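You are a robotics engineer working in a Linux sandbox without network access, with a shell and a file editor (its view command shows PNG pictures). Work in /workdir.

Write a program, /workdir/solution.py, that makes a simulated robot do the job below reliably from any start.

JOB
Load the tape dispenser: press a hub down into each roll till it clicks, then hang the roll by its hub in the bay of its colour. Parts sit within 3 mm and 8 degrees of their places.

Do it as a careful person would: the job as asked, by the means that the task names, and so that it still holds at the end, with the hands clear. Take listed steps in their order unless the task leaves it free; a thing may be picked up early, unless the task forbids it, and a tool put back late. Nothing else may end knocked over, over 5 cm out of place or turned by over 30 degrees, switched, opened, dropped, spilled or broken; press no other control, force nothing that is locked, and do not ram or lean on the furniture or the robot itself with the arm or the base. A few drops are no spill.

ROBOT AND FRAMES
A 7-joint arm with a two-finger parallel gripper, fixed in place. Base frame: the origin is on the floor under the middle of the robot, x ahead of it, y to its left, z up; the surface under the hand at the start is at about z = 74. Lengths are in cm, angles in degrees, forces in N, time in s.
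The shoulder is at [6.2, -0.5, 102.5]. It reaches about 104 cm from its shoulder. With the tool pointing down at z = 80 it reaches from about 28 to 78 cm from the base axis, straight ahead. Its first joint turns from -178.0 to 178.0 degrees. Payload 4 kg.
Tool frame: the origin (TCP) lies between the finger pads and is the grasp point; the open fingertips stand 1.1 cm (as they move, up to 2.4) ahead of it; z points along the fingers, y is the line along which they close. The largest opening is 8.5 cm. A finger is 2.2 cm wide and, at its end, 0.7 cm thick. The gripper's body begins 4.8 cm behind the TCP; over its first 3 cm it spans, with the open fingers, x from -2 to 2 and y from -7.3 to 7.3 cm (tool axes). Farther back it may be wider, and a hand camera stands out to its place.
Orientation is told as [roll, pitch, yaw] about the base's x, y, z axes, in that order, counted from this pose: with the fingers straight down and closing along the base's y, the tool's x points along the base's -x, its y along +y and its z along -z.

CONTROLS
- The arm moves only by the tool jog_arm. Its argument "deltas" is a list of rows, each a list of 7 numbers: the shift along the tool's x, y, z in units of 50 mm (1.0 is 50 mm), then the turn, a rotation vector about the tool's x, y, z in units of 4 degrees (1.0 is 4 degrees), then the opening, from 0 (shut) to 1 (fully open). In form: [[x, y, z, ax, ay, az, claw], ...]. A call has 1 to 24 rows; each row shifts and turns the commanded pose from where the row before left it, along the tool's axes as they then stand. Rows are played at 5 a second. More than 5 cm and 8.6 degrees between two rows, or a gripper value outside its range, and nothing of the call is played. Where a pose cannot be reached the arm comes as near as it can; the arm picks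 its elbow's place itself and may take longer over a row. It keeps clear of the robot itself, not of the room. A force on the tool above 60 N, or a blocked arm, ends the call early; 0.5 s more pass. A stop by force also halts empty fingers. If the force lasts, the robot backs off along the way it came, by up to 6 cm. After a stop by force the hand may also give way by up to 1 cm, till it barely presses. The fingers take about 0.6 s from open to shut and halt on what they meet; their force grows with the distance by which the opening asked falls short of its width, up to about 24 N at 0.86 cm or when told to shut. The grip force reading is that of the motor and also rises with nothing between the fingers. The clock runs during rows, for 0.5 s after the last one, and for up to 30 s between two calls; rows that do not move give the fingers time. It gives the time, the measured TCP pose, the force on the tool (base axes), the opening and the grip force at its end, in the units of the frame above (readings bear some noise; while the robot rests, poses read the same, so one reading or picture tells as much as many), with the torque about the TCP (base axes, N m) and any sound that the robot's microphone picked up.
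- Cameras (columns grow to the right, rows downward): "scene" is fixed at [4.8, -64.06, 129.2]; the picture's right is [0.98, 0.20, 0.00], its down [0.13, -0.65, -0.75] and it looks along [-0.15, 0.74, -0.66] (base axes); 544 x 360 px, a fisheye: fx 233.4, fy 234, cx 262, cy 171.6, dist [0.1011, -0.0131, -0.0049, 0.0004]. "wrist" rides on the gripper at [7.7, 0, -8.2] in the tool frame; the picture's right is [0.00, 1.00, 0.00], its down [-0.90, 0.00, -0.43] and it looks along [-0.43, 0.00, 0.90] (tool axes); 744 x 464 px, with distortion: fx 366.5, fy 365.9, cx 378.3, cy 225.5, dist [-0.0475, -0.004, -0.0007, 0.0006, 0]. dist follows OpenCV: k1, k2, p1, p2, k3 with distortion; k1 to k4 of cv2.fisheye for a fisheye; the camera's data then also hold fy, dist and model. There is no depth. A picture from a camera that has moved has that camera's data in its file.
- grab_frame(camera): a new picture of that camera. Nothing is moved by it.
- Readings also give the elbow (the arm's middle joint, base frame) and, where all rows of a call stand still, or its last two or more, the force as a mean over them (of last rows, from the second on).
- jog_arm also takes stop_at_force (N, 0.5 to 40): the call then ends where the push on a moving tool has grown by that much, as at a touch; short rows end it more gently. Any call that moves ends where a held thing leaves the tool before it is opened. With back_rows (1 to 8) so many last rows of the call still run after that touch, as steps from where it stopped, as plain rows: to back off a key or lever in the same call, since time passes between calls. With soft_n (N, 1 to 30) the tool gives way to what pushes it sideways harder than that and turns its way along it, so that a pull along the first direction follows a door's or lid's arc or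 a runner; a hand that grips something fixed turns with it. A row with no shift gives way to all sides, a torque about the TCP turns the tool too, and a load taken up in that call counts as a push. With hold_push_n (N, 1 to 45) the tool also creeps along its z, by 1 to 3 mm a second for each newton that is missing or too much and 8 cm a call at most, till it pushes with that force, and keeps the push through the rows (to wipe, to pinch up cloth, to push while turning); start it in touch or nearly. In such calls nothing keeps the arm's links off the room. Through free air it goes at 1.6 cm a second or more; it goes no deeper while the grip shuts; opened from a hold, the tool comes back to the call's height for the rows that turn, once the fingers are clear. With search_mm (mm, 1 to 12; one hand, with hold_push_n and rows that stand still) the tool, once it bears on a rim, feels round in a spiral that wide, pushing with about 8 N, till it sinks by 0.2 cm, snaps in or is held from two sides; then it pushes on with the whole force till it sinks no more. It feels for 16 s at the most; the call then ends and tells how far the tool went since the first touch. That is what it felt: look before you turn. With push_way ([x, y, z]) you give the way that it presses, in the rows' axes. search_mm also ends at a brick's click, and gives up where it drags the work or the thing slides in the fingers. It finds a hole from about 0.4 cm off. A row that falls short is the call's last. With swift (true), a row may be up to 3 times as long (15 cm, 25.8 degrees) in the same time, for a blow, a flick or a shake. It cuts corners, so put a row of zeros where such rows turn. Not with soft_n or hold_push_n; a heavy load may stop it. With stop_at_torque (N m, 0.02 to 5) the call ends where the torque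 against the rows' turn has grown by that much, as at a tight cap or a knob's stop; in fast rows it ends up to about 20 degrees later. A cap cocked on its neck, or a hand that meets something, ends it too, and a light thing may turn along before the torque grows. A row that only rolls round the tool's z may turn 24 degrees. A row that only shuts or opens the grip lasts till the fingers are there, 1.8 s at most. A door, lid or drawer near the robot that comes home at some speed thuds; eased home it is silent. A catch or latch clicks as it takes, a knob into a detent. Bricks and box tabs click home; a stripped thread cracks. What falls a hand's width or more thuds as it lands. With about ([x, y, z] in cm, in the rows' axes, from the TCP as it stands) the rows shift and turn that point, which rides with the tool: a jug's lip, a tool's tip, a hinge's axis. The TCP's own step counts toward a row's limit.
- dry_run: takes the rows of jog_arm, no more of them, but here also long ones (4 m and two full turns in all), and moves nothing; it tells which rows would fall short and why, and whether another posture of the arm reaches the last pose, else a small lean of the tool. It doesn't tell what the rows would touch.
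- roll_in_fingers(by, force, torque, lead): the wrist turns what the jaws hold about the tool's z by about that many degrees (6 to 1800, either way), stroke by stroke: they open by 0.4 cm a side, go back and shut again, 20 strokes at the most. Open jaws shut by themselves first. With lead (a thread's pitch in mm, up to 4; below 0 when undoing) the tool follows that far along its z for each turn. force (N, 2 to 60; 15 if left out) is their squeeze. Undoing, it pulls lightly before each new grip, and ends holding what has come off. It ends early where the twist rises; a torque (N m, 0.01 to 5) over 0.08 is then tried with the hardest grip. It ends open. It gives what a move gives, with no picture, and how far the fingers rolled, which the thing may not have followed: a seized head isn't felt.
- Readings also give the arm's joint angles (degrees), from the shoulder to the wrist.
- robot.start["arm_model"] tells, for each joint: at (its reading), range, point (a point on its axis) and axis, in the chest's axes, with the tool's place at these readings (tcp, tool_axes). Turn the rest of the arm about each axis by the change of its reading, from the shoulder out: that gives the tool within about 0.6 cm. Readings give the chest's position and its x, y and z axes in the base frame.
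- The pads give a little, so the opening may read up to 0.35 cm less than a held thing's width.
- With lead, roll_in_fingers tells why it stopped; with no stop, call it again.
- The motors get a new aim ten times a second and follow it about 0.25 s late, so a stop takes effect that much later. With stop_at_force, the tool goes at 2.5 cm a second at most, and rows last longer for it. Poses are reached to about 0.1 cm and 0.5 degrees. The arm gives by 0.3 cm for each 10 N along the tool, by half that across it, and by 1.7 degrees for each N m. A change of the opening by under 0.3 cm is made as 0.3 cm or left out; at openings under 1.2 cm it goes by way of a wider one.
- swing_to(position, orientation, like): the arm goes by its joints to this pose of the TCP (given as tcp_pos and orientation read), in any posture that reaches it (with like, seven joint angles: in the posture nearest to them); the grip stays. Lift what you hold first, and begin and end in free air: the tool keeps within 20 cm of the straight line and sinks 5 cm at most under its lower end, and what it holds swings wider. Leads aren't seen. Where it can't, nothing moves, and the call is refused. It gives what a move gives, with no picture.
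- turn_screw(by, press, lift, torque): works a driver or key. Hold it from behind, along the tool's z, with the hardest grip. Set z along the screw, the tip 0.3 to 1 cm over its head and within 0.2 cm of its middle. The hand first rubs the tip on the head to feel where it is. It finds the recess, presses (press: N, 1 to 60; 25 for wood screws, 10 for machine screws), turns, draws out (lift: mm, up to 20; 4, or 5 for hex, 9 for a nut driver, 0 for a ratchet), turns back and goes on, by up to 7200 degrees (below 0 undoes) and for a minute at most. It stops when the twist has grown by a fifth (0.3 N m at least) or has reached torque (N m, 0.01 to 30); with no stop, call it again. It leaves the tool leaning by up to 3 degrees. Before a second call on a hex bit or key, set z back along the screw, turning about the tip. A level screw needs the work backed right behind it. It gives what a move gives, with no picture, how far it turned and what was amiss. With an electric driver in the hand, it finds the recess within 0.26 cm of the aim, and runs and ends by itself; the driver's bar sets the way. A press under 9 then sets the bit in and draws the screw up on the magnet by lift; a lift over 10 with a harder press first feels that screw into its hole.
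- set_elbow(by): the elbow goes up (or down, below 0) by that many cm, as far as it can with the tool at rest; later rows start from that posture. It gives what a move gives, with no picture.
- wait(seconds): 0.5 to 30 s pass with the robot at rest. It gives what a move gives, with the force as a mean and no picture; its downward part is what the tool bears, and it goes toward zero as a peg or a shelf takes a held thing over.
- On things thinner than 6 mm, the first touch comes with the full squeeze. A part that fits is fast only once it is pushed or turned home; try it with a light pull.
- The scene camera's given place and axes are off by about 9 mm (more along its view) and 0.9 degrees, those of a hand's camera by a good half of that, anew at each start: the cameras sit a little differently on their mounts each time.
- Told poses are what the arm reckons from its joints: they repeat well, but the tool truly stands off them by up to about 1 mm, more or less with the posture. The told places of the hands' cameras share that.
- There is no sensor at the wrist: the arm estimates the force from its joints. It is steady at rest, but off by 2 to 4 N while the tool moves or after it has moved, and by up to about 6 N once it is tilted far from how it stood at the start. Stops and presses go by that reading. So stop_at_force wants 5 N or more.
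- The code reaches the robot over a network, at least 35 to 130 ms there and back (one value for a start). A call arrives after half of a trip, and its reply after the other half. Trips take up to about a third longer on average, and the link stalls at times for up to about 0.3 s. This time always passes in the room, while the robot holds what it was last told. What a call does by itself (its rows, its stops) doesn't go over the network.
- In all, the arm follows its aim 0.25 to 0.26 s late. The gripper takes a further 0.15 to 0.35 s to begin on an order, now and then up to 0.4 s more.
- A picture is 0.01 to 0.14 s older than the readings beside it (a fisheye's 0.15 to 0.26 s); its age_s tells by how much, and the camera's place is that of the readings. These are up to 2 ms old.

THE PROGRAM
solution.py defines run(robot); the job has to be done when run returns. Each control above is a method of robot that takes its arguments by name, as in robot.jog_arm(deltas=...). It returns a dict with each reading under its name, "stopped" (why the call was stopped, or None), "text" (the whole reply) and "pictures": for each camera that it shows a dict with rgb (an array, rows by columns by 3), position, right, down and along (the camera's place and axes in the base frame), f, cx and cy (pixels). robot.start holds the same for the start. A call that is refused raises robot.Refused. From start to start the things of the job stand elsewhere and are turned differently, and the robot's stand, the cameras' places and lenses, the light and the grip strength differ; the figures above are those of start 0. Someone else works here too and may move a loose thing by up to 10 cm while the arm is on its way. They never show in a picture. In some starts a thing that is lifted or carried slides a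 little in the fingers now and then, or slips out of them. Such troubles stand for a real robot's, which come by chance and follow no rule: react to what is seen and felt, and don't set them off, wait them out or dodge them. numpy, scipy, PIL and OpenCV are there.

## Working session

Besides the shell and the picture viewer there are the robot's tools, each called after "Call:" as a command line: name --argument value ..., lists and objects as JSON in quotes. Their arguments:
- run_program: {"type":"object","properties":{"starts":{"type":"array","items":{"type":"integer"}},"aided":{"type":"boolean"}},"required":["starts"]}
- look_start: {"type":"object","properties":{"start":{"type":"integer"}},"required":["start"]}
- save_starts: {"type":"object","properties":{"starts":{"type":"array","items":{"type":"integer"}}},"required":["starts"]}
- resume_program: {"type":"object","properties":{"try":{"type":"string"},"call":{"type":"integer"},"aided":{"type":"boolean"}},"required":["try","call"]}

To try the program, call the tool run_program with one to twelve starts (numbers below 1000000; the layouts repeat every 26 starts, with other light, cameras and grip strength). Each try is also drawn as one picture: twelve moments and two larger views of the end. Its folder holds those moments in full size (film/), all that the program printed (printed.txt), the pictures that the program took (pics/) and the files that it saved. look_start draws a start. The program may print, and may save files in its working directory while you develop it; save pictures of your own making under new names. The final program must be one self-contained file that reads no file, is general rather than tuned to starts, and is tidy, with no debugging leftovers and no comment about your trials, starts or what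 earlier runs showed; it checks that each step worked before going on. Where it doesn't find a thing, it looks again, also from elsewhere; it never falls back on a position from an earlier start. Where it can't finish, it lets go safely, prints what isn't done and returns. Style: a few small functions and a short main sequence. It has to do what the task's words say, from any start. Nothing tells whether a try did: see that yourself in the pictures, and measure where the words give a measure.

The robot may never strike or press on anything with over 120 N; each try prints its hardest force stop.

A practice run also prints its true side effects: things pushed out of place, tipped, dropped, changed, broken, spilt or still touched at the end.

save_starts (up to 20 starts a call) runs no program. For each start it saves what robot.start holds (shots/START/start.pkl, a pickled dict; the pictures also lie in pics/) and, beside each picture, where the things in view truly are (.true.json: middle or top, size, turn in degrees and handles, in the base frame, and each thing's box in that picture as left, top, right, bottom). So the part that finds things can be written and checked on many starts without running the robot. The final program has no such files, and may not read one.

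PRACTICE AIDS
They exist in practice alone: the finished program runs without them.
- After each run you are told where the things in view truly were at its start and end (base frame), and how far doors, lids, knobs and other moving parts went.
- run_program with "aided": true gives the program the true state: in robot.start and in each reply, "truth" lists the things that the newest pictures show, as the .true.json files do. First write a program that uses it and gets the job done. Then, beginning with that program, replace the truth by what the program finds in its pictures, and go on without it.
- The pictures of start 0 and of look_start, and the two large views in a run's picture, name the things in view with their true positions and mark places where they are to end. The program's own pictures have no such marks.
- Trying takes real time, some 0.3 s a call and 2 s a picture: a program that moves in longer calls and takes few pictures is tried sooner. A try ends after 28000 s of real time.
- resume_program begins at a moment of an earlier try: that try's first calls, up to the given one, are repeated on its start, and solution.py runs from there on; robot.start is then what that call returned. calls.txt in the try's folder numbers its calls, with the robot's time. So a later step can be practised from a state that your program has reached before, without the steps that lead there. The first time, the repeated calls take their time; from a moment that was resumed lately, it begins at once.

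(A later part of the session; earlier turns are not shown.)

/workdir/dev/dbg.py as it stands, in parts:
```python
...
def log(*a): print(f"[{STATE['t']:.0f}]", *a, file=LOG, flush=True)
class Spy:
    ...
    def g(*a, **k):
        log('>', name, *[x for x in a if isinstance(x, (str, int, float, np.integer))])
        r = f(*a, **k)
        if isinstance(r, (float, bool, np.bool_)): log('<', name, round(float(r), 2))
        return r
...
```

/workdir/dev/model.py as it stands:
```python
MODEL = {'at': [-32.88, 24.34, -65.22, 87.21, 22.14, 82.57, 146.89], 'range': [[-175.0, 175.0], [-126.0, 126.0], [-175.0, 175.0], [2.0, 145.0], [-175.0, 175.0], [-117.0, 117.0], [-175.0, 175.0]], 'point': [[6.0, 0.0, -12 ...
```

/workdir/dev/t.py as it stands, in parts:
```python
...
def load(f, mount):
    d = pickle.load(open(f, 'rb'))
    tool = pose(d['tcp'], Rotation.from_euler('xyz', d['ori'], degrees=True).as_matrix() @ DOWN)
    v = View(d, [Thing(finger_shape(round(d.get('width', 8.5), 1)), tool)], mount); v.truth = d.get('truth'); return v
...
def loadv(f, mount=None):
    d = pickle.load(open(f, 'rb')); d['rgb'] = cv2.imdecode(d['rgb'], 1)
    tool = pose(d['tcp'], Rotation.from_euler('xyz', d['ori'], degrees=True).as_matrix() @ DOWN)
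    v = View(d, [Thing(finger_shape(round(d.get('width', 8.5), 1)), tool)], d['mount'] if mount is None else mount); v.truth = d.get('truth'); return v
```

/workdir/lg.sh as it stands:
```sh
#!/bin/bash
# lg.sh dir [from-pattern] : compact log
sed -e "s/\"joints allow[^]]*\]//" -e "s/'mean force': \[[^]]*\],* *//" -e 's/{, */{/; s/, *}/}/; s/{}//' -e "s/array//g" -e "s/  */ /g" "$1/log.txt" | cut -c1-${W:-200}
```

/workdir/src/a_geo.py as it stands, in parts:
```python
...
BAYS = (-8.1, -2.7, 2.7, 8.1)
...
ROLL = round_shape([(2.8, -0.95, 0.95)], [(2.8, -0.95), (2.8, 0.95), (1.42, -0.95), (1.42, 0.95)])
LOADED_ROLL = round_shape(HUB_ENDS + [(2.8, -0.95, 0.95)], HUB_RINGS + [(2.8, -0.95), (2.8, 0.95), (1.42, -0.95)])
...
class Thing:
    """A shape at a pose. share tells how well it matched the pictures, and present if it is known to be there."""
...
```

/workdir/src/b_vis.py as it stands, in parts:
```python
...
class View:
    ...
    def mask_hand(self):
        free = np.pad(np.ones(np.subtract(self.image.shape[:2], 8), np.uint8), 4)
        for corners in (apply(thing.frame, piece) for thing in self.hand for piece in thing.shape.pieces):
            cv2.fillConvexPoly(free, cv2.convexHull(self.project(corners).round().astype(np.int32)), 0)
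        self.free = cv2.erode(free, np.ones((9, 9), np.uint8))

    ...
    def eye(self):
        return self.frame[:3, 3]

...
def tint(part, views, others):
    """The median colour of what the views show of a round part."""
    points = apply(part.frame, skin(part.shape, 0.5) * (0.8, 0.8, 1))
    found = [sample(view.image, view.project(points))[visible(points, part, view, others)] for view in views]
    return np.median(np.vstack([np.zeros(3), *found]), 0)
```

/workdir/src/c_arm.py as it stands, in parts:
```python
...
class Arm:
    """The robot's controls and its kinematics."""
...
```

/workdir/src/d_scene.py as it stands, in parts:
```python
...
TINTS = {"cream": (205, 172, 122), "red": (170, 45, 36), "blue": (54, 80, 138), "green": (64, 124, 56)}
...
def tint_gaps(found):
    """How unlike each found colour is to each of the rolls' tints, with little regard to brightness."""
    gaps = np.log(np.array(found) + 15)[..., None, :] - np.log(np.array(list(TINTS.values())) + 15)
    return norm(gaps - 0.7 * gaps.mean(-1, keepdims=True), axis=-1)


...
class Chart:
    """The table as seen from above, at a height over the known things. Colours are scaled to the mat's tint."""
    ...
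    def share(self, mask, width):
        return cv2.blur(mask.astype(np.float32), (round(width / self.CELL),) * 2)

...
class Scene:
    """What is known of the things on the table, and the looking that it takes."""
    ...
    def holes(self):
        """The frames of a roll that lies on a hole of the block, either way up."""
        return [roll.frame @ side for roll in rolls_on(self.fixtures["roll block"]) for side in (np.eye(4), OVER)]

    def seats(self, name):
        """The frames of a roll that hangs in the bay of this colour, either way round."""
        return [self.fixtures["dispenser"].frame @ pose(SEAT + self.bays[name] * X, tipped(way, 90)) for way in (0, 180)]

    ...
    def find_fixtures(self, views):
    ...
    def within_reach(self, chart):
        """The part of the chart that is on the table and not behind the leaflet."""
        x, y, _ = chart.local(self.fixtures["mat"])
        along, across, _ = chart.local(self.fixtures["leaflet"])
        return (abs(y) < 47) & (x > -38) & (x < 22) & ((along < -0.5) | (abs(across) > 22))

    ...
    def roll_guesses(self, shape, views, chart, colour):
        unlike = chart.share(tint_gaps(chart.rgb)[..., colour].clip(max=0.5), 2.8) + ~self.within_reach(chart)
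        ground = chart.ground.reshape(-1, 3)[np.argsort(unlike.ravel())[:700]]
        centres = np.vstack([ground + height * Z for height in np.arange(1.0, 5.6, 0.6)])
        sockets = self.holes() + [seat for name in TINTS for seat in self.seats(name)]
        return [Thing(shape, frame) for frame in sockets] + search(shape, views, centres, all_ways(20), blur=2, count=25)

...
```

Call:
run_program --starts '[153,154,155,156,157,158]' --aided true

```text
start 153: the program ran to its end; ended at 1079 s after 431 calls; force stops 0; side effects: none; picture: runs/023_start153/film.png
truly, at the start (base frame, cm): tape dispenser middle [71.5, 5.6, 77.1], turned -38.0 degrees; cream tape roll middle [73.3, 35.4, 77.1], turned -88.0 degrees; red tape roll middle [64.1, 35.1, 77.1], turned -88.0 degrees; blue tape roll middle [73.6, 26.2, 77.1], turned -88.0 degrees; green tape roll middle [64.4, 25.9, 77.1], turned -88.0 degrees; tape hub middle [55.8, -6.7, 75.9], turned -57.0 degrees; tape hub middle [59.2, -17.4, 75.9], turned 6.0 degrees; tape hub middle [73.6, -10.4, 77.2], turned -88.0 degrees; tape hub middle [69.6, -21.9, 75.9], turned -123.0 degrees
truly, at the end (base frame, cm): tape dispenser middle [71.5, 5.6, 77.1], turned -38.0 degrees; cream tape roll middle [66.2, 11.9, 78.8], turned 52.0 degrees; red tape roll middle [70.4, 8.7, 78.8], turned 52.0 degrees; blue tape roll middle [74.7, 5.3, 78.8], turned 52.0 degrees; green tape roll middle [79.0, 2.1, 78.8], turned -128.0 degrees; tape hub middle [66.2, 11.9, 78.8], turned 52.0 degrees; tape hub middle [74.7, 5.3, 78.8], turned -128.0 degrees; tape hub middle [70.4, 8.7, 78.8], turned 52.0 degrees; tape hub middle [79.0, 2.1, 78.8], turned -128.0 degrees; hub block middle [70.5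, -13.8, 75.3], turned -88.0 degrees; sticky pad middle [66.9, -48.7, 76.2], turned -90.0 degrees; sticky pad middle [66.9, -54.9, 76.2], turned -90.0 degrees; red mini frame middle [76.9, -51.5, 74.7], turned -90.0 degrees; pad rest middle [66.9, -58.0, 75.0], turned -90.0 degrees
DROP HUB [69.  2. 87.]
Looking again: injected.
DROP HUB [ 59. -19.  85.]
Looking again: injected.
DROP LOADED_ROLL [68.  4. 92.]
Looking again: injected.
All four rolls hang in their bays.

start 154: the program ran to its end; ended at 2169 s after 963 calls; force stops 0; side effects: none; picture: runs/023_start154/film.png
truly, at the start (base frame, cm): tape dispenser middle [73.6, 10.3, 77.1], turned -95.0 degrees; cream tape roll middle [77.5, 37.1, 77.1], turned -95.0 degrees; red tape roll middle [68.3, 38.0, 77.1], turned -95.0 degrees; blue tape roll middle [76.6, 28.0, 77.1], turned -95.0 degrees; green tape roll middle [67.5, 28.8, 77.1], turned -95.0 degrees; tape hub middle [60.1, -5.5, 75.9], turned 173.0 degrees; tape hub middle [67.2, -23.1, 75.3], turned -24.0 degrees; tape hub middle [77.5, -5.7, 75.9], turned -6.0 degrees; tape hub middle [73.4, -27.2, 75.3], turned -103.0 degrees; roll block middle [72.5, 33.0, 75.4], turned -95.0 degrees
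truly, at the end (base frame, cm): tape dispenser middle [73.6, 10.3, 77.1], turned -95.0 degrees; cream tape roll middle [76.2, 18.2, 78.8], turned 175.0 degrees; red tape roll middle [75.6, 12.7, 78.8], turned 175.0 degrees; blue tape roll middle [75.1, 7.4, 78.8], turned 175.0 degrees; green tape roll middle [84.6, 12.9, 76.7], turned -8.0 degrees; tape hub middle [75.6, 12.7, 78.8], turned 175.0 degrees; tape hub middle [75.1, 7.4, 78.8], turned 175.0 degrees; tape hub middle [76.2, 18.2, 78.8], turned -5.0 degrees; tape hub middle [84.6, 12.9, 76.7], turned 68.0 degrees; dispenser leaflet middle [95.9, 8.2, 87.9], turned -95.0 degrees; green craft board middle [78.4, 9.8, 74.3], turned -95.0 degrees; roll block middle [72.5, 32.9, 75.4], turned -96.0 degrees; hub block middle [68.4, -11.3, 75.3], turned -95.0 degrees
DROP HUB [61. -2. 85.]
Looking again: injected.
DROP HUB [77. 16. 86.]
Looking again: injected.
Looking again: the thing is not in the fingers.
DROP LOADED_ROLL [77. 14. 87.]
Looking again: injected.
Not seen to hang in its bay at the end: green

start 155: the program ran to its end; ended at 2913 s after 1164 calls; force stops 0; side effects: none; picture: runs/023_start155/film.png
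truly, at the start (base frame, cm): tape dispenser middle [60.9, 14.6, 77.1], turned 76.0 degrees; cream tape roll middle [61.5, 41.0, 77.1], turned -89.0 degrees; red tape roll middle [52.3, 40.9, 77.1], turned -89.0 degrees; blue tape roll middle [61.6, 31.8, 77.1], turned -89.0 degrees; green tape roll middle [52.4, 31.7, 77.1], turned -89.0 degrees; tape hub middle [54.8, -0.5, 76.0], turned 117.0 degrees; tape hub middle [68.6, -22.7, 75.3], turned -1.0 degrees; tape hub middle [65.4, -5.2, 76.0], turned 107.0 degrees; tape hub middle [68.1, -14.9, 75.9], turned -58.0 degrees; hub block middle [57.6, -8.2, 75.3], turned -89.0 degrees; sticky pad middle [56.9, -48.7, 76.2], turned -90.0 degrees; sticky pad middle [56.9, -54.9, 76.2], turned -90.0 degrees; red mini frame middle [66.9, -51.5, 74.7], turned -90.0 degrees; pad rest middle [56.9, -58.0, 75.0], turned -90.0 degrees; sticky pad middle [56.9, -61.1, 76.2], turned -90.0 degrees
truly, at the end (base frame, cm): tape dispenser middle [60.9, 14.6, 77.1], turned 76.0 degrees; blue tape roll middle [59.8, 17.6, 78.8], turned -15.0 degrees; green tape roll middle [72.5, 54.7, 76.1], turned 162.0 degrees; tape hub middle [59.8, 17.6, 78.8], turned -14.0 degrees; tape hub middle [72.5, 54.7, 76.1], turned -109.0 degrees; yellow t-shirt middle [65.3, 68.0, 77.5], its own corners (two of the hem, then the upper outer ends) [[57.2, 68.5, 74.2], [64.8, 70.3, 74.1], [66.9, 58.2, 74.1], [59.2, 75.3, 74.3]], the middle of its top edge [74.5, 62.7, 74.2], 17% lying open; roll block middle [56.7, 36.1, 75.4], turned -90.0 degrees
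DROP HUB [73. 12. 86.]
Looking again: injected.
DROP HUB [57.  4. 85.]
Looking again: injected.
DROP LOADED_ROLL [61. 41. 92.]
Looking again: injected.
Looking again: the fingers did not close on the part.
Not seen to hang in its bay at the end: green

start 156: the program ran to its end; ended at 1168 s after 472 calls; force stops 0; side effects: none; picture: runs/023_start156/film.png
truly, at the start (base frame, cm): tape dispenser middle [69.0, 8.4, 77.1], turned -170.0 degrees; cream tape roll middle [71.4, 40.4, 77.1], turned -86.0 degrees; red tape roll middle [62.2, 39.9, 77.1], turned -86.0 degrees; blue tape roll middle [72.0, 31.2, 77.1], turned -86.0 degrees; green tape roll middle [62.8, 30.7, 77.1], turned -86.0 degrees; tape hub middle [63.3, -1.7, 76.3], turned 116.0 degrees; tape hub middle [59.4, -14.5, 75.9], turned -50.0 degrees; tape hub middle [78.8, 0.6, 75.9], turned -82.0 degrees; tape hub middle [78.1, -10.6, 75.9], turned -123.0 degrees
truly, at the end (base frame, cm): tape dispenser middle [69.0, 8.4, 77.1], turned -170.0 degrees; cream tape roll middle [77.2, 8.1, 78.8], turned 100.0 degrees; red tape roll middle [72.0, 7.1, 78.8], turned 100.0 degrees; blue tape roll middle [66.5, 6.2, 78.8], turned 100.0 degrees; green tape roll middle [61.4, 5.2, 78.8], turned 100.0 degrees; tape hub middle [61.4, 5.2, 78.8], turned -79.0 degrees; tape hub middle [77.2, 8.1, 78.8], turned 100.0 degrees; tape hub middle [72.0, 7.1, 78.8], turned -80.0 degrees; tape hub middle [66.5, 6.2, 78.8], turned 100.0 degrees; hub block middle [69.9, -8.9, 75.3], turned -86.0 degrees; sticky pad middle [66.9, -48.7, 76.2], turned -90.0 degrees; sticky pad middle [66.9, -54.9, 76.2], turned -90.0 degrees; red mini frame middle [76.9, -51.5, 74.7], turned -90.0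 degrees
DROP HUB [67. -2. 86.]
Looking again: injected.
DROP HUB [71.  5. 87.]
Looking again: injected.
Looking again: the fingers met something.
DROP LOADED_ROLL [76.  8. 86.]
Looking again: injected.
All four rolls hang in their bays.

start 157: the program ran to its end; ended at 718 s after 297 calls; force stops 0; side effects: none; picture: runs/023_start157/film.png
truly, at the start (base frame, cm): tape dispenser middle [68.3, 0.6, 77.1], turned -172.0 degrees; cream tape roll middle [72.2, 33.3, 77.1], turned -91.0 degrees; red tape roll middle [63.0, 33.5, 77.1], turned -91.0 degrees; blue tape roll middle [72.0, 24.1, 77.1], turned -91.0 degrees; green tape roll middle [62.8, 24.3, 77.1], turned -91.0 degrees; tape hub middle [57.3, -14.4, 75.9], turned -55.0 degrees; tape hub middle [59.8, -31.1, 75.3], turned -126.0 degrees; tape hub middle [70.1, -12.5, 77.2], turned -91.0 degrees; tape hub middle [76.2, -29.2, 75.3], turned -47.0 degrees; roll block middle [67.5, 28.8, 75.4], turned -91.0 degrees
truly, at the end (base frame, cm): tape dispenser middle [68.3, 0.6, 77.1], turned -172.0 degrees; cream tape roll middle [76.7, 0.0, 78.8], turned 98.0 degrees; red tape roll middle [71.2, -0.7, 78.8], turned 98.0 degrees; blue tape roll middle [66.0, -1.5, 78.8], turned 98.0 degrees; green tape roll middle [60.6, -2.2, 78.8], turned -82.0 degrees; tape hub middle [76.7, 0.0, 78.8], turned -82.0 degrees; tape hub middle [66.0, -1.5, 78.8], turned -82.0 degrees; tape hub middle [71.2, -0.7, 78.8], turned 98.0 degrees; hub block middle [66.7, -15.7, 75.3], turned -91.0 degrees; green craft board middle [75.1, 6.2, 74.3], turned -91.0 degrees; dispenser leaflet middle [92.7, 5.8, 87.9], turned -91.0 degrees
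DROP LOADED_ROLL [61.  1. 88.]
Looking again: injected.
All four rolls hang in their bays.

start 158: the program ran to its end; ended at 1204 s after 466 calls; force stops 0; side effects: none; picture: runs/023_start158/film.png
truly, at the start (base frame, cm): tape dispenser middle [62.4, 13.1, 77.1], turned 174.0 degrees; cream tape roll middle [65.6, 35.0, 77.1], turned -89.0 degrees; red tape roll middle [56.4, 34.8, 77.1], turned -89.0 degrees; blue tape roll middle [65.7, 25.8, 77.1], turned -89.0 degrees; green tape roll middle [56.5, 25.6, 77.1], turned -89.0 degrees; tape hub middle [53.9, -5.3, 75.9], turned 154.0 degrees; tape hub middle [54.6, -15.0, 76.4], turned -178.0 degrees; tape hub middle [70.9, -12.0, 75.9], turned -157.0 degrees; tape hub middle [65.2, -17.4, 77.2], turned -89.0 degrees; hub block middle [61.9, -14.2, 75.3], turned -89.0 degrees; green craft board middle [69.5, 7.9, 74.3], turned -89.0 degrees
truly, at the end (base frame, cm): tape dispenser middle [62.4, 13.1, 77.1], turned 174.0 degrees; cream tape roll middle [70.3, 10.6, 78.8], turned 84.0 degrees; red tape roll middle [64.9, 11.1, 78.8], turned 84.0 degrees; blue tape roll middle [59.5, 11.6, 78.8], turned 84.0 degrees; green tape roll middle [54.1, 12.1, 78.8], turned 84.0 degrees; tape hub middle [70.3, 10.6, 78.8], turned 84.0 degrees; tape hub middle [64.9, 11.1, 78.8], turned -96.0 degrees; tape hub middle [59.5, 11.6, 78.8], turned 84.0 degrees; tape hub middle [54.1, 12.1, 78.8], turned -96.0 degrees; hub block middle [61.9, -14.2, 75.3], turned -89.0 degrees; green craft board middle [69.5, 7.9, 74.3], turned -89.0 degrees; dispenser leaflet middle [87.0, 8.3, 87.9], turned -89.0 degrees; sticky pad middle [61.9, -53.7, 76.2], turned -90.0 degrees
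DROP HUB [72. 38. 91.]
Looking again: injected.
DROP HUB [68. -6. 88.]
Looking again: injected.
DROP LOADED_ROLL [52. 12. 86.]
Looking again: injected.
All four rolls hang in their bays.
```

```bash
cd /workdir; for s in 154 155; do echo == $s; W=200 ./lg.sh runs/023_start$s | grep -A2000 "DROP LOADED" | grep -E "fit (LOADED|ROLL )|survey \{'cream|move|SETB|> (hang|take)|carry" | sed -e "s/survey.*'green'/survey green/" | awk '!/green/ || n++<6' | head -34 | cut -c1-160; done
```

```text
== 154
[866] SETBACK injected
[922] fit LOADED_ROLL view 108 share 0.43 [76.27 18.34 78.54] [0.09 1. 0.04] moved [-0.9 0.1 0.07] 176.9 ('err', ([2.67, 8.04, 1.44]))
[922] fit LOADED_ROLL view 108 share 0.41 [76.26 18.35 78.58] [-0.09 -1. -0.04] moved [-0.01 0. 0.05] 0.1 ('err', ([2.66, 8.05, 1.48]))
[934] fit LOADED_ROLL view 111 share 0.76 [84.71 12.91 76.78] [-0.4 -0.23 0.89] moved [-0.12 -0.05 -0.26] 4.7 ('err', ([0.11, 0.01, 0.08]))
[934] fit LOADED_ROLL view 111 share 0.75 [84.71 12.91 76.77] [ 0.4 0.23 -0.89] moved [ 0. 0. -0.01] 0.1 ('err', ([0.11, 0.01, 0.07]))
[934] survey green: ([84.7, 12.9, 76.8], 27, 0.76, True)}
[934] > hang red
[934] move w5.6 merit 4.7 lean -50 [75.72 12.79 78.77]
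[934] > take
[948] fit LOADED_ROLL view 112 share 0.63 [68.18 38.24 77.15] [-0. -0. 1.] moved [-0.23 0.12 -0.01] 0.0 ('err', ([-0.22, 0.14, 0.05]))
[960] carry [68. 39. 86.] [76. 11. 87.] min [68. 11. 86.] max [82. 39. 96.] 3 0.1s
[967] fit LOADED_ROLL view 113 share 0.69 [75.7 12.89 85.57] [-0.09 -1. -0. ] moved [-0.03 0.2 -0.24] 0.0 ('err', ([ 0. , -0.11, 0.07]))
[967] fit DISPENSER view 113 share 0.55 [73.61 10.32 74.63] [-0. 0. 1.] moved [-0.07 0.05 0. ] 0.0 ('err', ([ 0.01, 0.02, -2.47]))
[970] fit LOADED_ROLL view 114 share 0.79 [75.77 12.69 81.87] [-0.1 -1. 0. ] moved [ 0.02 -0.07 0.09] 0.0 ('err', ([-0.03, -0.11, 0.07]))
[990] fit LOADED_ROLL view 115 share 0.80 [75.69 12.83 78.89] [-0.09 -1. -0.03] moved [-0.03 0.04 0.11] 1.5 ('err', ([0.09, 0.13, 0.09]))
[990] > hang blue
[990] move w5.6 merit 4.4 lean -40 [75.23 7.42 78.77]
[990] > take
[998] fit LOADED_ROLL view 116 share 0.43 [76.59 27.95 77.17] [0. 0. 1.] moved [-0.06 -0.04 0. ] 0.0 ('err', ([ 0.09, 0.15, -0.23]))
[998] fit LOADED_ROLL view 116 share 0.87 [76.48 27.94 77.31] [0.01 0.08 1. ] moved [-0.18 -0.05 0.14] 4.6 ('err', ([-0.02, 0.14, -0.09]))
[1009] carry [76. 29. 86.] [75. 6. 86.] min [72. 6. 86.] max [77. 33. 96.] 3 0.1s
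[1017] fit LOADED_ROLL view 117 share 0.83 [75.24 7.27 85.72] [-0.09 -1. -0. ] moved [-0.03 -0.14 -0.01] 0.0 ('err', ([ 0.04, -0.03, 0.02]))
[1017] fit DISPENSER view 117 share 0.64 [73.67 10.28 74.63] [-0. 0. 1.] moved [-0.01 0.01 0.01] 0.0 ('err', ([ 0.07, -0.02, -2.47]))
[1020] fit LOADED_ROLL view 118 share 0.83 [75.2 7.4 81.84] [-0.09 -1. -0. ] moved [ 0.02 -0.02 0.01] 0.0 ('err', ([-0. , 0. , 0.04]))
[1040] fit LOADED_ROLL view 119 share 0.79 [75.19 7.46 78.89] [-0.09 -1. -0.03] moved [-0.03 0.04 0.11] 1.9 ('err', ([0.09, 0.06, 0.09]))
[1040] > hang green
[1040] > hang cream
[1040] move w5.6 merit 3.3 lean 60 [76.21 18.17 78.77]
[1040] > take
[1051] fit LOADED_ROLL view 120 share 0.80 [77.48 37.01 77.16] [-0. -0. 1.] moved [-0.1 0. 0. ] 0.0 ('err', ([-0.02, 0.01, 0.06]))
[1063] carry [77. 37. 86.] [76. 17. 87.] min [76. 17. 85.] max [83. 37. 92.] 3 0.0s
[1071] fit LOADED_ROLL view 121 share 0.80 [76.28 18.06 85.7 ] [-0.09 -1. 0. ] moved [ 0.03 -0.07 -0.08] 0.0 ('err', ([ 0.08, -0.04, 0. ]))
[1071] fit DISPENSER view 121 share 0.57 [73.71 10.22 74.62] [-0. 0. 1.] moved [ 0.03 -0.05 -0. ] 0.0 ('err', ([ 0.11, -0.08, -2.48]))
[1074] fit LOADED_ROLL view 122 share 0.78 [76.24 18.11 81.8 ] [-0.09 -1. -0. ] moved [-0.01 -0.05 0.03] 0.0 ('err', ([0.04, 0.01, 0. ]))
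== 155
[953] SETBACK injected
[986] fit LOADED_ROLL view 107 share 0.90 [52.05 40.54 77.51] [ 0.08 -0. 1. ] moved [-0.02 -0.14 -0.05] 5.9 ('err', ([ 0.05, -0.06, 0.11]))
[986] fit LOADED_ROLL view 107 share 0.70 [52.05 40.54 77.47] [-0.08 -0. -1. ] moved [ 0. -0. -0.04] 0.3 ('err', ([ 0.05, -0.06, 0.07]))
[1025] fit LOADED_ROLL view 110 share 0.49 [57.24 7.26 78.79] [-0.25 -0.97 -0.05] moved [-0.06 0.08 0.04] 0.9 ('err', ([-3.66, -7.34, 1.69]))
[1025] fit LOADED_ROLL view 110 share 0.51 [57.23 7.28 78.72] [0.25 0.97 0.05] moved [-0.02 0.01 -0.07] 0.1 ('err', ([-3.67, -7.32, 1.62]))
[1025] survey green: ([57.2, 7.3, 78.7], 87, 0.51, True)}
[1025] > hang green
[1025] move w5.6 merit 5.5 lean 130 [61.22 22.83 78.8 ]
[1025] > take
[1043] fit LOADED_ROLL view 111 share 0.51 [57.01 6.93 78.72] [0.25 0.97 0.05] moved [-0.22 -0.35 0. ] 0.1 ('err', ([-3.89, -7.67, 1.62]))
[1055] SETBACK the fingers did not close on the part
[1080] survey green: ([57.0, 6.9, 78.7], 87, 0.51, False)}
[1080] > hang red
[1080] move w5.6 merit 5.4 lean 50 [58.53 12.38 78.81]
[1080] > take
[1112] fit LOADED_ROLL view 118 share 0.90 [51.98 40.55 77.45] [ 0.08 -0. 1. ] moved [-0.05 0.01 0. ] 0.8 ('err', ([-0.02, -0.05, 0.05]))
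[1123] carry [51. 41. 86.] [59. 14. 87.] min [51. 14. 86.] max [61. 41. 88.] 2 0.0s
[1134] fit LOADED_ROLL view 119 share 0.81 [58.48 12.19 85.71] [ 0.25 0.97 -0. ] moved [-0.02 -0.14 -0.04] 0.0 ('err', ([-0.02, -0.01, 0.01]))
[1134] fit DISPENSER view 119 share 0.69 [60.9 14.59 74.66] [0. 0. 1.] moved [-0.04 0.05 -0. ] 0.0 ('err', ([ 0. , -0.01, -2.44]))
[1136] fit LOADED_ROLL view 120 share 0.80 [58.48 12.35 81.81] [ 0.25 0.97 -0. ] moved [-0.07 0.02 0.01] 0.0 ('err', ([-0.02, 0.05, 0.01]))
[1150] fit LOADED_ROLL view 121 share 0.82 [58.5 12.34 78.95] [ 0.25 0.97 -0. ] moved [-0.03 -0.04 0.14] 0.2 ('err', ([ 0. , -0.06, 0.15]))
[1150] > hang blue
[1150] move w5.6 merit 3.3 lean 50 [59.88 17.61 78.81]
[1150] > take
[1160] fit LOADED_ROLL view 122 share 0.89 [61.2 31.51 77.17] [-0. 0. 1.] moved [-0.03 0.05 0. ] 0.0 ('err', ([0. , 0.01, 0.07]))
[1171] carry [61. 32. 86.] [60. 19. 87.] min [60. 19. 86.] max [61. 32. 87.] 2 0.0s
[1181] fit LOADED_ROLL view 123 share 0.83 [59.84 17.5 85.84] [ 0.25 0.97 -0. ] moved [-0.05 -0.1 0.04] 0.0 ('err', ([-0.06, 0. , 0.04]))
[1181] fit DISPENSER view 123 share 0.65 [60.86 14.56 74.66] [0. 0. 1.] moved [-0.09 0.02 -0. ] 0.0 ('err', ([-0.04, -0.04, -2.44]))
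[1184] fit LOADED_ROLL view 124 share 0.86 [59.91 17.65 81.77] [ 0.25 0.97 -0. ] moved [0.07 0.04 0.01] 0.0 ('err', ([0.01, 0.05, 0.07]))
[1199] fit LOADED_ROLL view 125 share 0.82 [59.82 17.56 78.9 ] [ 0.25 0.97 -0. ] moved [-0.06 -0.05 0.1 ] 0.2 ('err', ([ 0.02, -0.04, 0.1 ]))
[1199] > hang cream
[1199] move w5.6 merit 3.3 lean 40 [57.19 7.15 78.81]
[1199] > take
[1207] fit LOADED_ROLL view 126 share 0.92 [61.15 40.63 77.16] [-0. -0. 1.] moved [-0.03 0.03 0. ] 0.0 ('err', ([0.05, 0.03, 0.06]))
```

View /workdir/runs/023_start154/film.png

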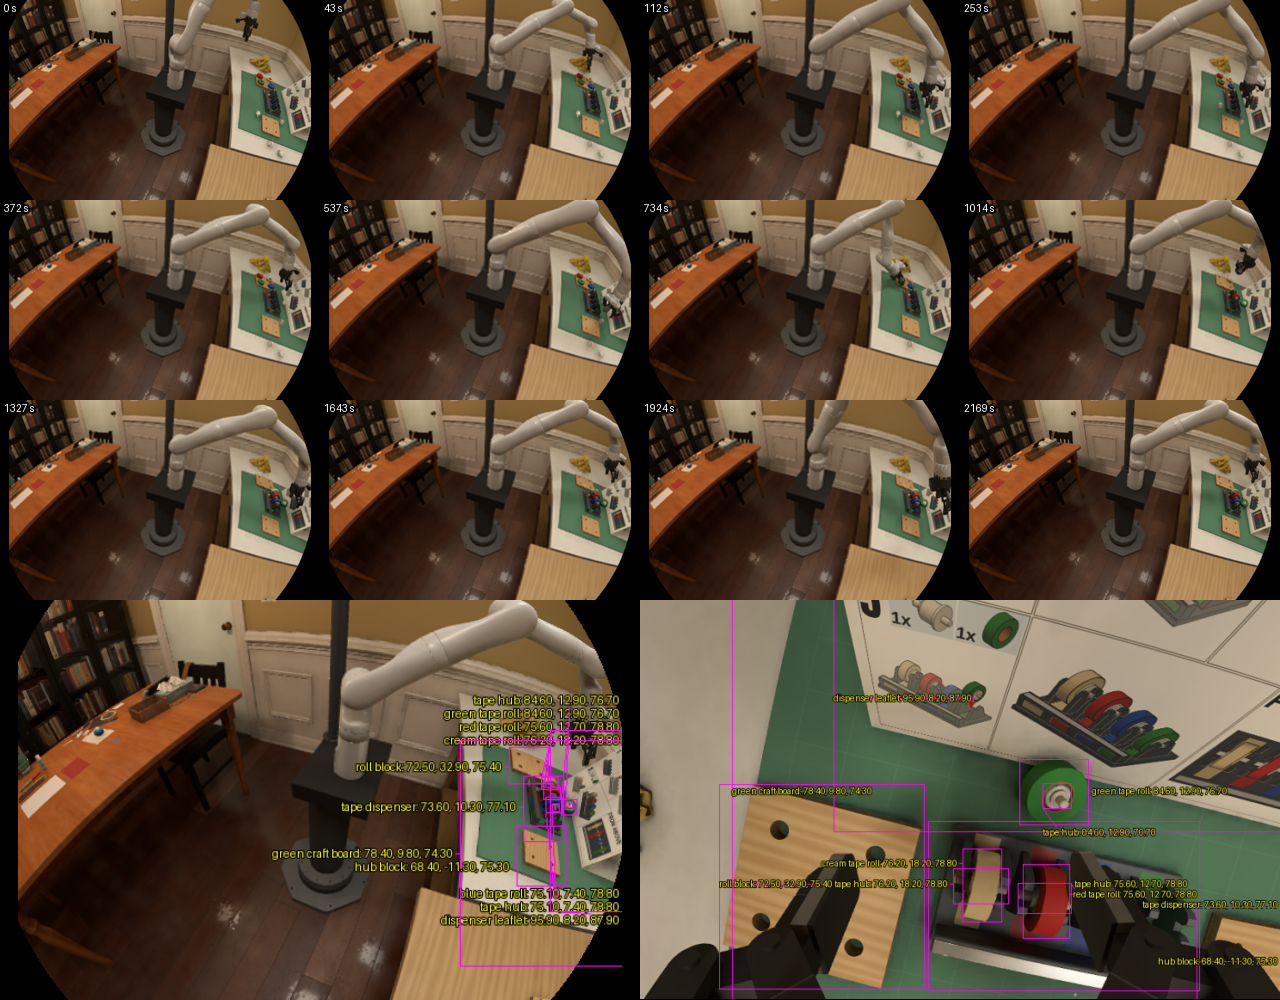

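```bash
cd /workdir; cat > dev/g1.py <<'E'
exec(open('dev/t.py').read()); exec(open('dev/model.py').read())
import re, ast
np.set_printoptions(legacy='1.25', precision=2)
def surveys(d):
    L = open(d + '/log.txt').read().split('> survey')[1:]
    return [[int(n) for n in re.findall(r'look (\d+) #', part)[:6]] for part in L]
class Fake:
    start = {'arm_model': MODEL, 'gripper_width': 8.5, 'chest position': [0.01, 0, 102.47], 'chest axes': np.eye(3).tolist(), 'tcp_pos': [50,0,100], 'orientation': [0,0,0], 'joint angles': [0, 20, 0, 90, 0, 70, 0]}
def scene_of(d, k):
    """scene with fixtures from survey k, parts from truth"""
    S = surveys(d); sc = Scene(Arm(Fake)); vs = [loadv(f'{d}/v{i:03}.pk') for i in S[k]]
    mount = pickle.load(open(sorted(glob.glob(d + '/v*.pk'))[-1], 'rb'))['mount']
    for v in vs: v.mount = mount.copy(); v.mask_hand()
    sc.calibrate = lambda *a: 0
    sc.find_fixtures(vs); sc.bays = dict(zip(TINTS, BAYS))
    return sc, vs
E
cat > dev/g2.py <<'E'
exec(open('dev/g1.py').read())
for d in sorted(glob.glob('runs/019_start*') + glob.glob('runs/023_start*'))[int(sys.argv[1])::2]:
    for k in (0, -1):
        if '144' in d and k == 0: continue
        sc, vs = scene_of(d, k); chart = Chart(vs, sc.fixtures.values(), 1.8); T = {t['name']: t for v in vs for t in v.truth}
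        socks = [Thing(LOADED_ROLL if k else ROLL, f) for f in sc.holes()[::2]] + [Thing(LOADED_ROLL, sc.seats(n)[0]) for n in TINTS]
        real = {s: i for s in socks for i, n in enumerate(TINTS) if n + ' tape roll' in T and norm(s.centre - T[n + ' tape roll']['centre']) < 1}
        G = {s: tint_gaps(tint(s, vs, [*sc.things, *real]) * chart.balance) for s in socks}
        print(d[-3:], k, 'real', np.array([G[s][i] for s, i in sorted(real.items(), key=lambda a: a[1])]), 'empty', ' '.join(f'{list(TINTS)[G[s].argmin()][0]}{G[s].min():.2f}' for s in socks if s not in real), flush=True)
E
(python dev/g2.py 0 > /tmp/a.txt & python dev/g2.py 1 > /tmp/b.txt; wait); cat /tmp/a.txt /tmp/b.txt
```

```text
141 0 real [0.04 0.09 0.11 0.15] empty g0.46 c0.54 b0.53 g0.43
141 -1 real [0.08 0.22 0.26 0.16] empty c0.21 c0.21 c0.20 c0.16
143 0 real [0.04 0.09 0.03 0.03] empty c0.46 c0.59 b0.53 g0.42
143 -1 real [0.1  0.16 0.21 0.1 ] empty c0.12 c0.16 c0.14 c0.15
145 0 real [0.03 0.08 0.05 0.1 ] empty g0.47 c0.55 b0.50 g0.39
145 -1 real [0.13 0.24 0.21 0.09] empty c0.17 c0.18 c0.17 c0.16
147 0 real [0.07 0.11 0.09 0.06] empty c0.29 c0.48 b0.35 g0.29
147 -1 real [0.2  0.2  0.16 0.08] empty c0.16 c0.24 c0.17 c0.20
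149 0 real [0.09 0.14 0.12 0.18] empty g0.47 c0.52 b0.52 g0.38
149 -1 real [0.13 0.2  0.25 0.11] empty c0.23 c0.20 c0.20 c0.16
151 0 real [0.03 0.09 0.09 0.11] empty g0.48 c0.59 b0.50 g0.40
151 -1 real [0.08 0.27 0.17 0.1 ] empty c0.19 c0.20 c0.18 c0.17
153 0 real [0.05 0.12 0.06 0.09] empty c0.35 c0.52 b0.48 g0.33
153 -1 real [0.13 0.18 0.2  0.12] empty c0.17 c0.20 c0.16 c0.16
155 0 real [0.1  0.08 0.11 0.08] empty g0.51 c0.58 b0.41 g0.41
155 -1 real [0.15 0.24 0.29] empty c0.20 c0.20 c0.20 c0.18 g0.36
157 0 real [0.08 0.11 0.08 0.07] empty c0.42 c0.50 b0.35 g0.29
157 -1 real [0.19 0.22 0.18 0.13] empty c0.14 c0.22 c0.16 c0.18
142 0 real [0.07 0.06 0.05 0.02] empty c0.40 r0.51 b0.34 g0.31
142 -1 real [0.17 0.17 0.18 0.17] empty c0.12 c0.20 c0.15 c0.19
144 -1 real [0.24 0.27 0.14 0.08] empty c0.12 c0.24 c0.16 c0.17
146 0 real [0.08 0.11 0.06 0.03] empty g0.46 c0.60 b0.56 g0.35
146 -1 real [0.19 0.28 0.28 0.09] empty c0.09 c0.16 c0.12 c0.13
148 0 real [0.07 0.14 0.09 0.07] empty c0.49 c0.56 b0.50 g0.38
148 -1 real [0.3  0.2  0.12 0.06] empty c0.09 c0.15 c0.11 c0.13
150 0 real [0.09 0.12 0.08 0.06] empty g0.44 c0.58 b0.57 g0.36
150 -1 real [0.23 0.22 0.3  0.11] empty c0.13 c0.19 c0.14 c0.16
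152 0 real [0.09 0.12 0.06 0.05] empty c0.44 r0.56 b0.38 g0.31
152 -1 real [0.19 0.16 0.17 0.11] empty c0.14 c0.22 c0.18 c0.20
154 0 real [0.04 0.07 0.06 0.09] empty g0.46 c0.59 b0.49 g0.40
154 -1 real [0.16 0.18 0.14] empty c0.16 c0.19 c0.18 c0.19 g0.39
156 0 real [0.07 0.15 0.13 0.13] empty c0.45 c0.52 b0.36 g0.31
156 -1 real [0.19 0.16 0.12 0.08] empty c0.19 c0.21 c0.18 c0.16
158 0 real [0.11 0.09 0.1  0.06] empty c0.34 c0.50 b0.35 g0.28
158 -1 real [0.14 0.22 0.12 0.11] empty c0.14 c0.26 c0.18 c0.21
```

```bash
cd /workdir; cat > dev/g3.py <<'E'
exec(open('dev/g1.py').read())
d = 'runs/023_start155'; sc, vs = scene_of(d, -1); chart = Chart(vs, sc.fixtures.values(), 1.8)
T = {t['name']: t for v in vs for t in v.truth}; g = T['green tape roll']; print(g, sc.fixtures['mat'].centre, [any(t['name'] == 'green tape roll' for t in v.truth) for v in vs])
G = sc.roll_guesses(LOADED_ROLL, vs, chart, 3); print([round(norm(t.centre - g['centre']), 1) for t in G[16:]])
unlike = chart.share(tint_gaps(chart.rgb)[..., 3].clip(max=0.5), 2.8) + ~sc.within_reach(chart)
im = chart.rgb.clip(0, 255).astype(np.uint8)[::-1, ::-1, ::-1].copy(); m = (unlike <= np.sort(unlike.ravel())[700])[::-1, ::-1]; im2 = im.copy(); im2[m] = (255, 0, 255)
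cv2.imwrite('/tmp/o.jpg', np.hstack([cv2.resize(np.vstack([im, im2]), (570, 740)), np.vstack([cv2.resize(vs[i].image.clip(0,255).astype(np.uint8)[..., ::-1], (593, 370)) for i in (2, 3)])]))
E
python dev/g3.py
```

```text
{'name': 'green tape roll', 'centre': [72.5, 54.7, 76.1], 'size': [5.6, 5.6, 1.9], 'yaw': 162.0, 'tilt': 27, 'foot_top_z': [73.8, 78.4]} [65.31 13.85 74.  ] [True, True, True, True, True, True]
[1.0, 1.0, 1.0, 1.0, 1.0, 2.3, 1.0, 1.0, 2.3, 1.0, 2.3, 1.0, 2.3, 0.7, 1.6, 2.5, 1.1, 2.6, 1.0, 2.3, 1.7, 2.3, 3.9, 3.3, 2.4]
```

View /tmp/o.jpg

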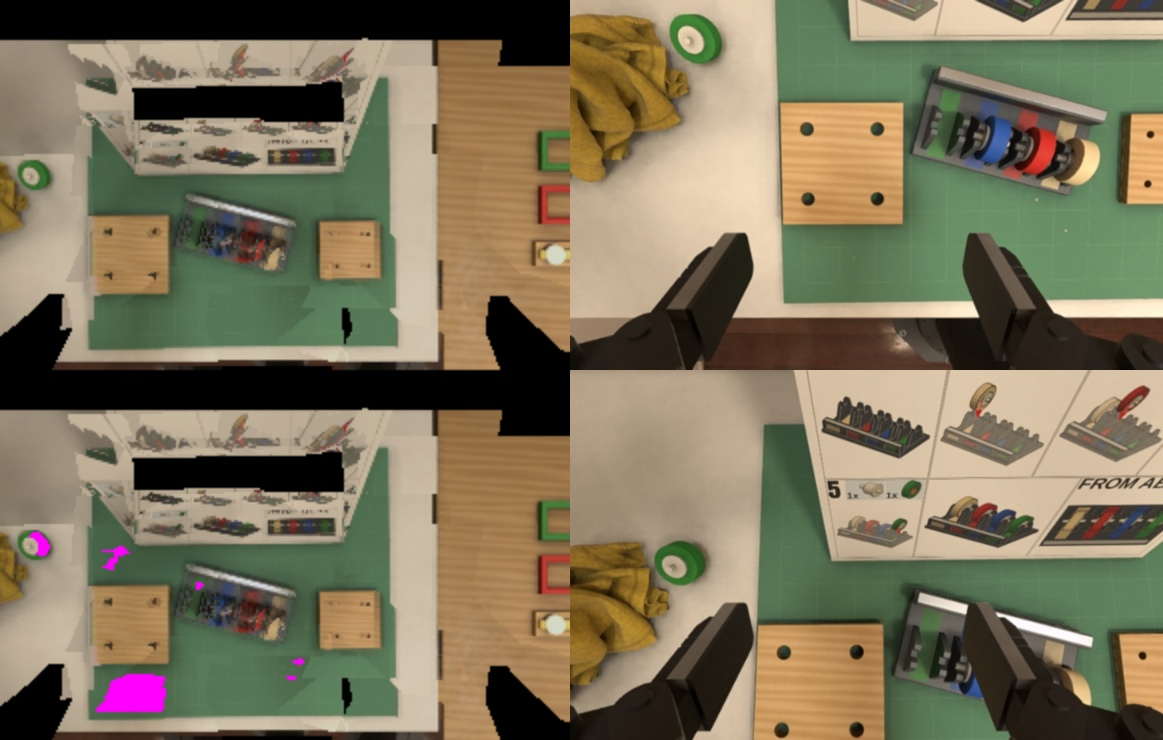

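```bash
cd /workdir; for f in $(grep -l "left the tool\|not in the fingers" runs/*/log.txt 2>/dev/null); do echo $f; sed -e 's/  */ /g' $f | grep -E "#[0-9]+ (jog|swi)|SETBACK|> take" | grep -B3 -E "left the tool" | sed -e "s/F \[[^]]*\]//; s/'stopped': //; s/; the commanded.*one//" | cut -c1-110; done; grep -h carry runs/023*/log.txt | awk 'NR%4==0' | sed -e 's/  */ /g' | head -20
```

```text
runs/009_start105/log.txt
[89] #36 jog 9 8 [70.19, -12.5, 80.27]  w 4.32 {"joints allow a turn about the tool's z of": [220.0, -180.0]}
[91] #37 jog 2 [70.19, -12.5, 80.29]  w 3.02 {'mean force': [-0.63, -1.72, 1.7], "joints allow a turn about th
[93] #38 jog 9 [70.2, -12.51, 87.25]  w 3.02 {"joints allow a turn about the tool's z of": [220.0, -180.0]}
[96] #39 swi 0 [74.52, 23.26, 87.95]  w 2.02 {'the held thing left the tool'}
[96] SETBACK a move was stopped: the held thing left the tool
runs/011_start128/log.txt
[405] #156 jog 8 12 [67.22, 29.35, 82.05]  w 7.05 
[410] #157 jog 22 8 [67.28, 29.35, 78.92]  w 7.05 
[411] #158 jog 2 [67.28, 29.35, 78.94]  w 5.51 
[412] #159 jog 9 [67.26, 29.37, 82.54]  w 4.55 {'stopped in row 5: the held thing left the tool; the commande'
runs/012_start105/log.txt
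[125] #39 jog 22 8 [55.38, -14.32, 77.67]  w 4.32 
[126] #40 jog 2 [55.47, -14.35, 77.7]  w 3.02 
[129] #41 jog 9 [55.41, -14.36, 84.82]  w 3.02 
[133] #43 swi 0 [64.06, -8.49, 86.23]  w 2.02 {'the held thing left the tool; the commanded pose is now the '}
--
[669] #236 jog 22 8 [60.56, 23.92, 80.37]  w 1.76 
[670] #237 jog 2 [60.56, 23.92, 80.36]  w 0.79 
[673] #238 jog 9 [60.5, 23.93, 87.48]  w 0.76 
[683] #241 swi 0 [58.99, -11.17, 84.94]  w 0.0 {'the held thing left the tool; the commanded pose is now the '
--
[1404] #520 jog 8 12 [63.72, 34.19, 84.16]  w 1.66 
[1409] #521 jog 22 6 [63.63, 34.19, 81.25]  w 1.69 
[1415] #522 jog 23 34 [63.98, 34.36, 81.15]  w 1.94 
[1416] #523 jog 9 [63.69, 34.15, 83.37]  w 1.66 {'stopped in row 5: the held thing left the tool; the commande
--
[1432] #528 jog 8 12 [63.75, 34.2, 84.08]  w 1.66 
[1437] #529 jog 22 6 [63.71, 34.18, 81.23]  w 1.66 
[1443] #530 jog 23 40 [64.03, 34.31, 81.13]  w 1.87 
[1444] #531 jog 9 [63.74, 34.17, 82.75]  w 1.44 {'stopped in row 4: the held thing left the tool; the commande
--
[1844] #701 jog 8 12 [64.68, -1.71, 82.74]  w 5.62 
[1849] #703 jog 21 8 [64.67, -1.7, 80.97]  w 5.62 {'stopped in row 18: the force on the tool changed by as muc
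[1852] #705 jog 8 [64.76, -1.61, 87.92]  w 5.62 
[1860] #707 swi 0 [64.63, -13.02, 88.44]  w 4.46 {'the held thing left the tool; the commanded pose is now the
runs/012_start128/log.txt
[174] #61 jog 8 12 [62.17, 13.46, 80.89]  w 4.29 
[179] #62 jog 22 8 [62.25, 13.54, 77.73]  w 4.29 
[180] #63 jog 2 [62.25, 13.52, 77.84]  w 3.04 
[182] #64 jog 9 [62.23, 13.47, 83.51]  w 2.0 {'stopped in row 8: the held thing left the tool; the commande'}
runs/012_start129/log.txt
[118] #41 jog 2 [68.76, -13.05, 77.75]  w 3.04 
[121] #42 jog 9 [68.74, -13.08, 84.8]  w 3.04 
[151] SETBACK the part could not be set down
[161] #57 swi 0 [48.2, 11.42, 85.75]  w 2.0 {'the held thing left the tool; the commanded pose is now the ', '
runs/014_start130/log.txt
[695] #276 jog 23 [62.54, 30.19, 81.05]  w 1.63 
[696] #277 jog 1 6 [62.53, 30.2, 81.05]  w 1.63 
[701] #278 jog 23 36 [62.72, 30.24, 80.84]  w 1.77 {'heard': 'snap'}
[703] #279 jog 9 [62.5, 30.07, 83.12]  w 1.56 {'stopped in row 5: the held thing left the tool; the commande'}
runs/014_start133/log.txt
[503] #192 jog 23 [55.29, 34.7, 81.09]  w 1.65 
[504] #193 jog 1 6 [55.3, 34.7, 81.1]  w 1.65 
[510] #194 jog 23 36 [55.4, 34.72, 80.85]  w 1.88 {'heard': 'snap'}
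[511] #195 jog 9 [55.17, 34.54, 83.1]  w 1.04 {'stopped in row 5: the held thing left the tool; the commande'}
--
[583] #227 jog 23 [55.2, 25.48, 81.24]  w 1.65 
[584] #228 jog 1 6 [55.24, 25.48, 81.24]  w 1.65 
[590] #229 jog 23 36 [55.52, 25.6, 80.82]  w 1.77 {'heard': 'snap'}
[591] #230 jog 9 [55.1, 25.34, 82.41]  w 1.48 {'stopped in row 4: the held thing left the tool; the commande'}
runs/014_start134/log.txt
[574] #235 jog 9 [74.24, 29.34, 85.82]  w 5.6 
[589] #240 jog 9 12 [74.4, 8.99, 82.53]  w 5.6 
[592] #242 jog 21 8 [74.52, 8.95, 81.77]  w 5.6 {'stopped in row 12: the force on the tool changed by as much 
[595] #244 jog 8 [74.46, 8.94, 86.79]  w 4.53 {'stopped in row 6: the held thing left the tool; the commande'}
runs/014_start135/log.txt
[382] #144 jog 23 [62.68, 33.97, 81.04]  w 1.65 
[383] #145 jog 1 6 [62.69, 33.97, 81.04]  w 1.65 
[389] #146 jog 23 36 [62.86, 34.1, 80.84]  w 1.8 {'heard': 'snap'}
[390] #147 jog 9 [62.71, 33.91, 82.55]  w 1.04 {'stopped in row 4: the held thing left the tool; the commande'
runs/014_start136/log.txt
[533] #219 jog 7 [66.85, 15.94, 86.51]  w 5.51 
[533] SETBACK the part could not be set down
[535] #220 jog 8 [66.92, 15.98, 93.47]  w 5.51 
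[554] #231 swi 0 [64.31, -17.63, 102.84]  w 4.54 {'the held thing left the tool; the commanded pose is now the
runs/019_start150/log.txt
[257] #104 jog 22 8 [54.62, -0.95, 77.64]  w 4.32 
[258] #105 jog 2 [54.63, -0.93, 77.66]  w 3.04 
[260] #106 jog 9 [54.61, -0.96, 84.75]  w 3.04 
[263] #107 swi 0 [51.42, 1.03, 88.98]  w 2.04 {'the held thing left the tool', 'heard': 'thud'}
--
[695] #305 jog 8 12 [64.38, 28.69, 81.88]  w 7.05 
[700] #306 jog 22 8 [64.4, 28.68, 78.81]  w 7.05 
[702] #307 jog 2 [64.39, 28.67, 78.8]  w 5.53 
[704] #308 jog 9 [64.37, 28.59, 84.44]  w 4.52 {'stopped in row 8: the held thing left the tool'}
runs/023_start154/log.txt
[420] #161 jog 8 12 [77.93, -5.65, 81.12]  w 3.65 
[425] #162 jog 22 8 [77.91, -5.51, 77.83]  w 3.65 
[426] #163 jog 2 [77.91, -5.52, 77.86]  w 2.48 
[429] #164 jog 9 [77.83, -5.55, 84.89]  w 1.52 {'stopped in row 9: the held thing left the tool'}
[434] carry [ 58. -14. 85.] [72. 35. 88.] min [ 58. -14. 85.] max [75. 35. 88.] 2 0.0s
[734] carry [56. -2. 85.] [63. 25. 88.] min [56. -2. 85.] max [65. 25. 95.] 3 0.1s
[980] carry [72. 26. 86.] [74. 6. 87.] min [72. 6. 85.] max [76. 26. 88.] 3 0.0s
[548] carry [76. -6. 85.] [76. 36. 88.] min [76. -6. 84.] max [83. 36. 90.] 2 0.0s
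[861] carry [67. 28. 86.] [75. 0. 87.] min [67. 0. 86.] max [83. 28. 92.] 3 0.1s
[170] carry [ 69. -13. 85.] [60. 40. 88.] min [ 60. -13. 85.] max [73. 40. 90.] 2 0.3s
[585] carry [55. 0. 85.] [46. 2. 85.] min [46. 0. 85.] max [55. 2. 85.] 1 0.0s
[873] carry [44. -6. 85.] [52. 33. 88.] min [44. -6. 85.] max [52. 33. 88.] 3 0.1s
[1218] carry [61. 41. 86.] [57. 6. 86.] min [57. 6. 86.] max [65. 41. 96.] 3 0.2s
[384] carry [81. 0. 86.] [58. -3. 85.] min [58. -3. 85.] max [81. 0. 86.] 1 0.0s
[782] carry [62. 40. 86.] [70. 7. 86.] min [62. 7. 86.] max [71. 40. 91.] 3 0.1s
[1053] carry [56. 20. 85.] [62. 30. 87.] min [56. 20. 85.] max [75. 30. 95.] 4 0.2s
[305] carry [ 74. -29. 84.] [62. 33. 88.] min [ 62. -29. 84.] max [82. 33. 88.] 3 0.0s
[571] carry [63. 34. 86.] [70. -1. 86.] min [63. -1. 86.] max [81. 34. 88.] 2 0.0s
[312] carry [54. -7. 85.] [64. 34. 88.] min [54. -7. 85.] max [69. 34. 90.] 3 0.1s
[673] carry [ 53. -15. 85.] [56. -2. 85.] min [ 53. -15. 85.] max [56. -2. 86.] 2 0.0s
[962] carry [56. 34. 86.] [63. 11. 87.] min [55. 11. 86.] max [63. 35. 91.] 3 0.1s
```

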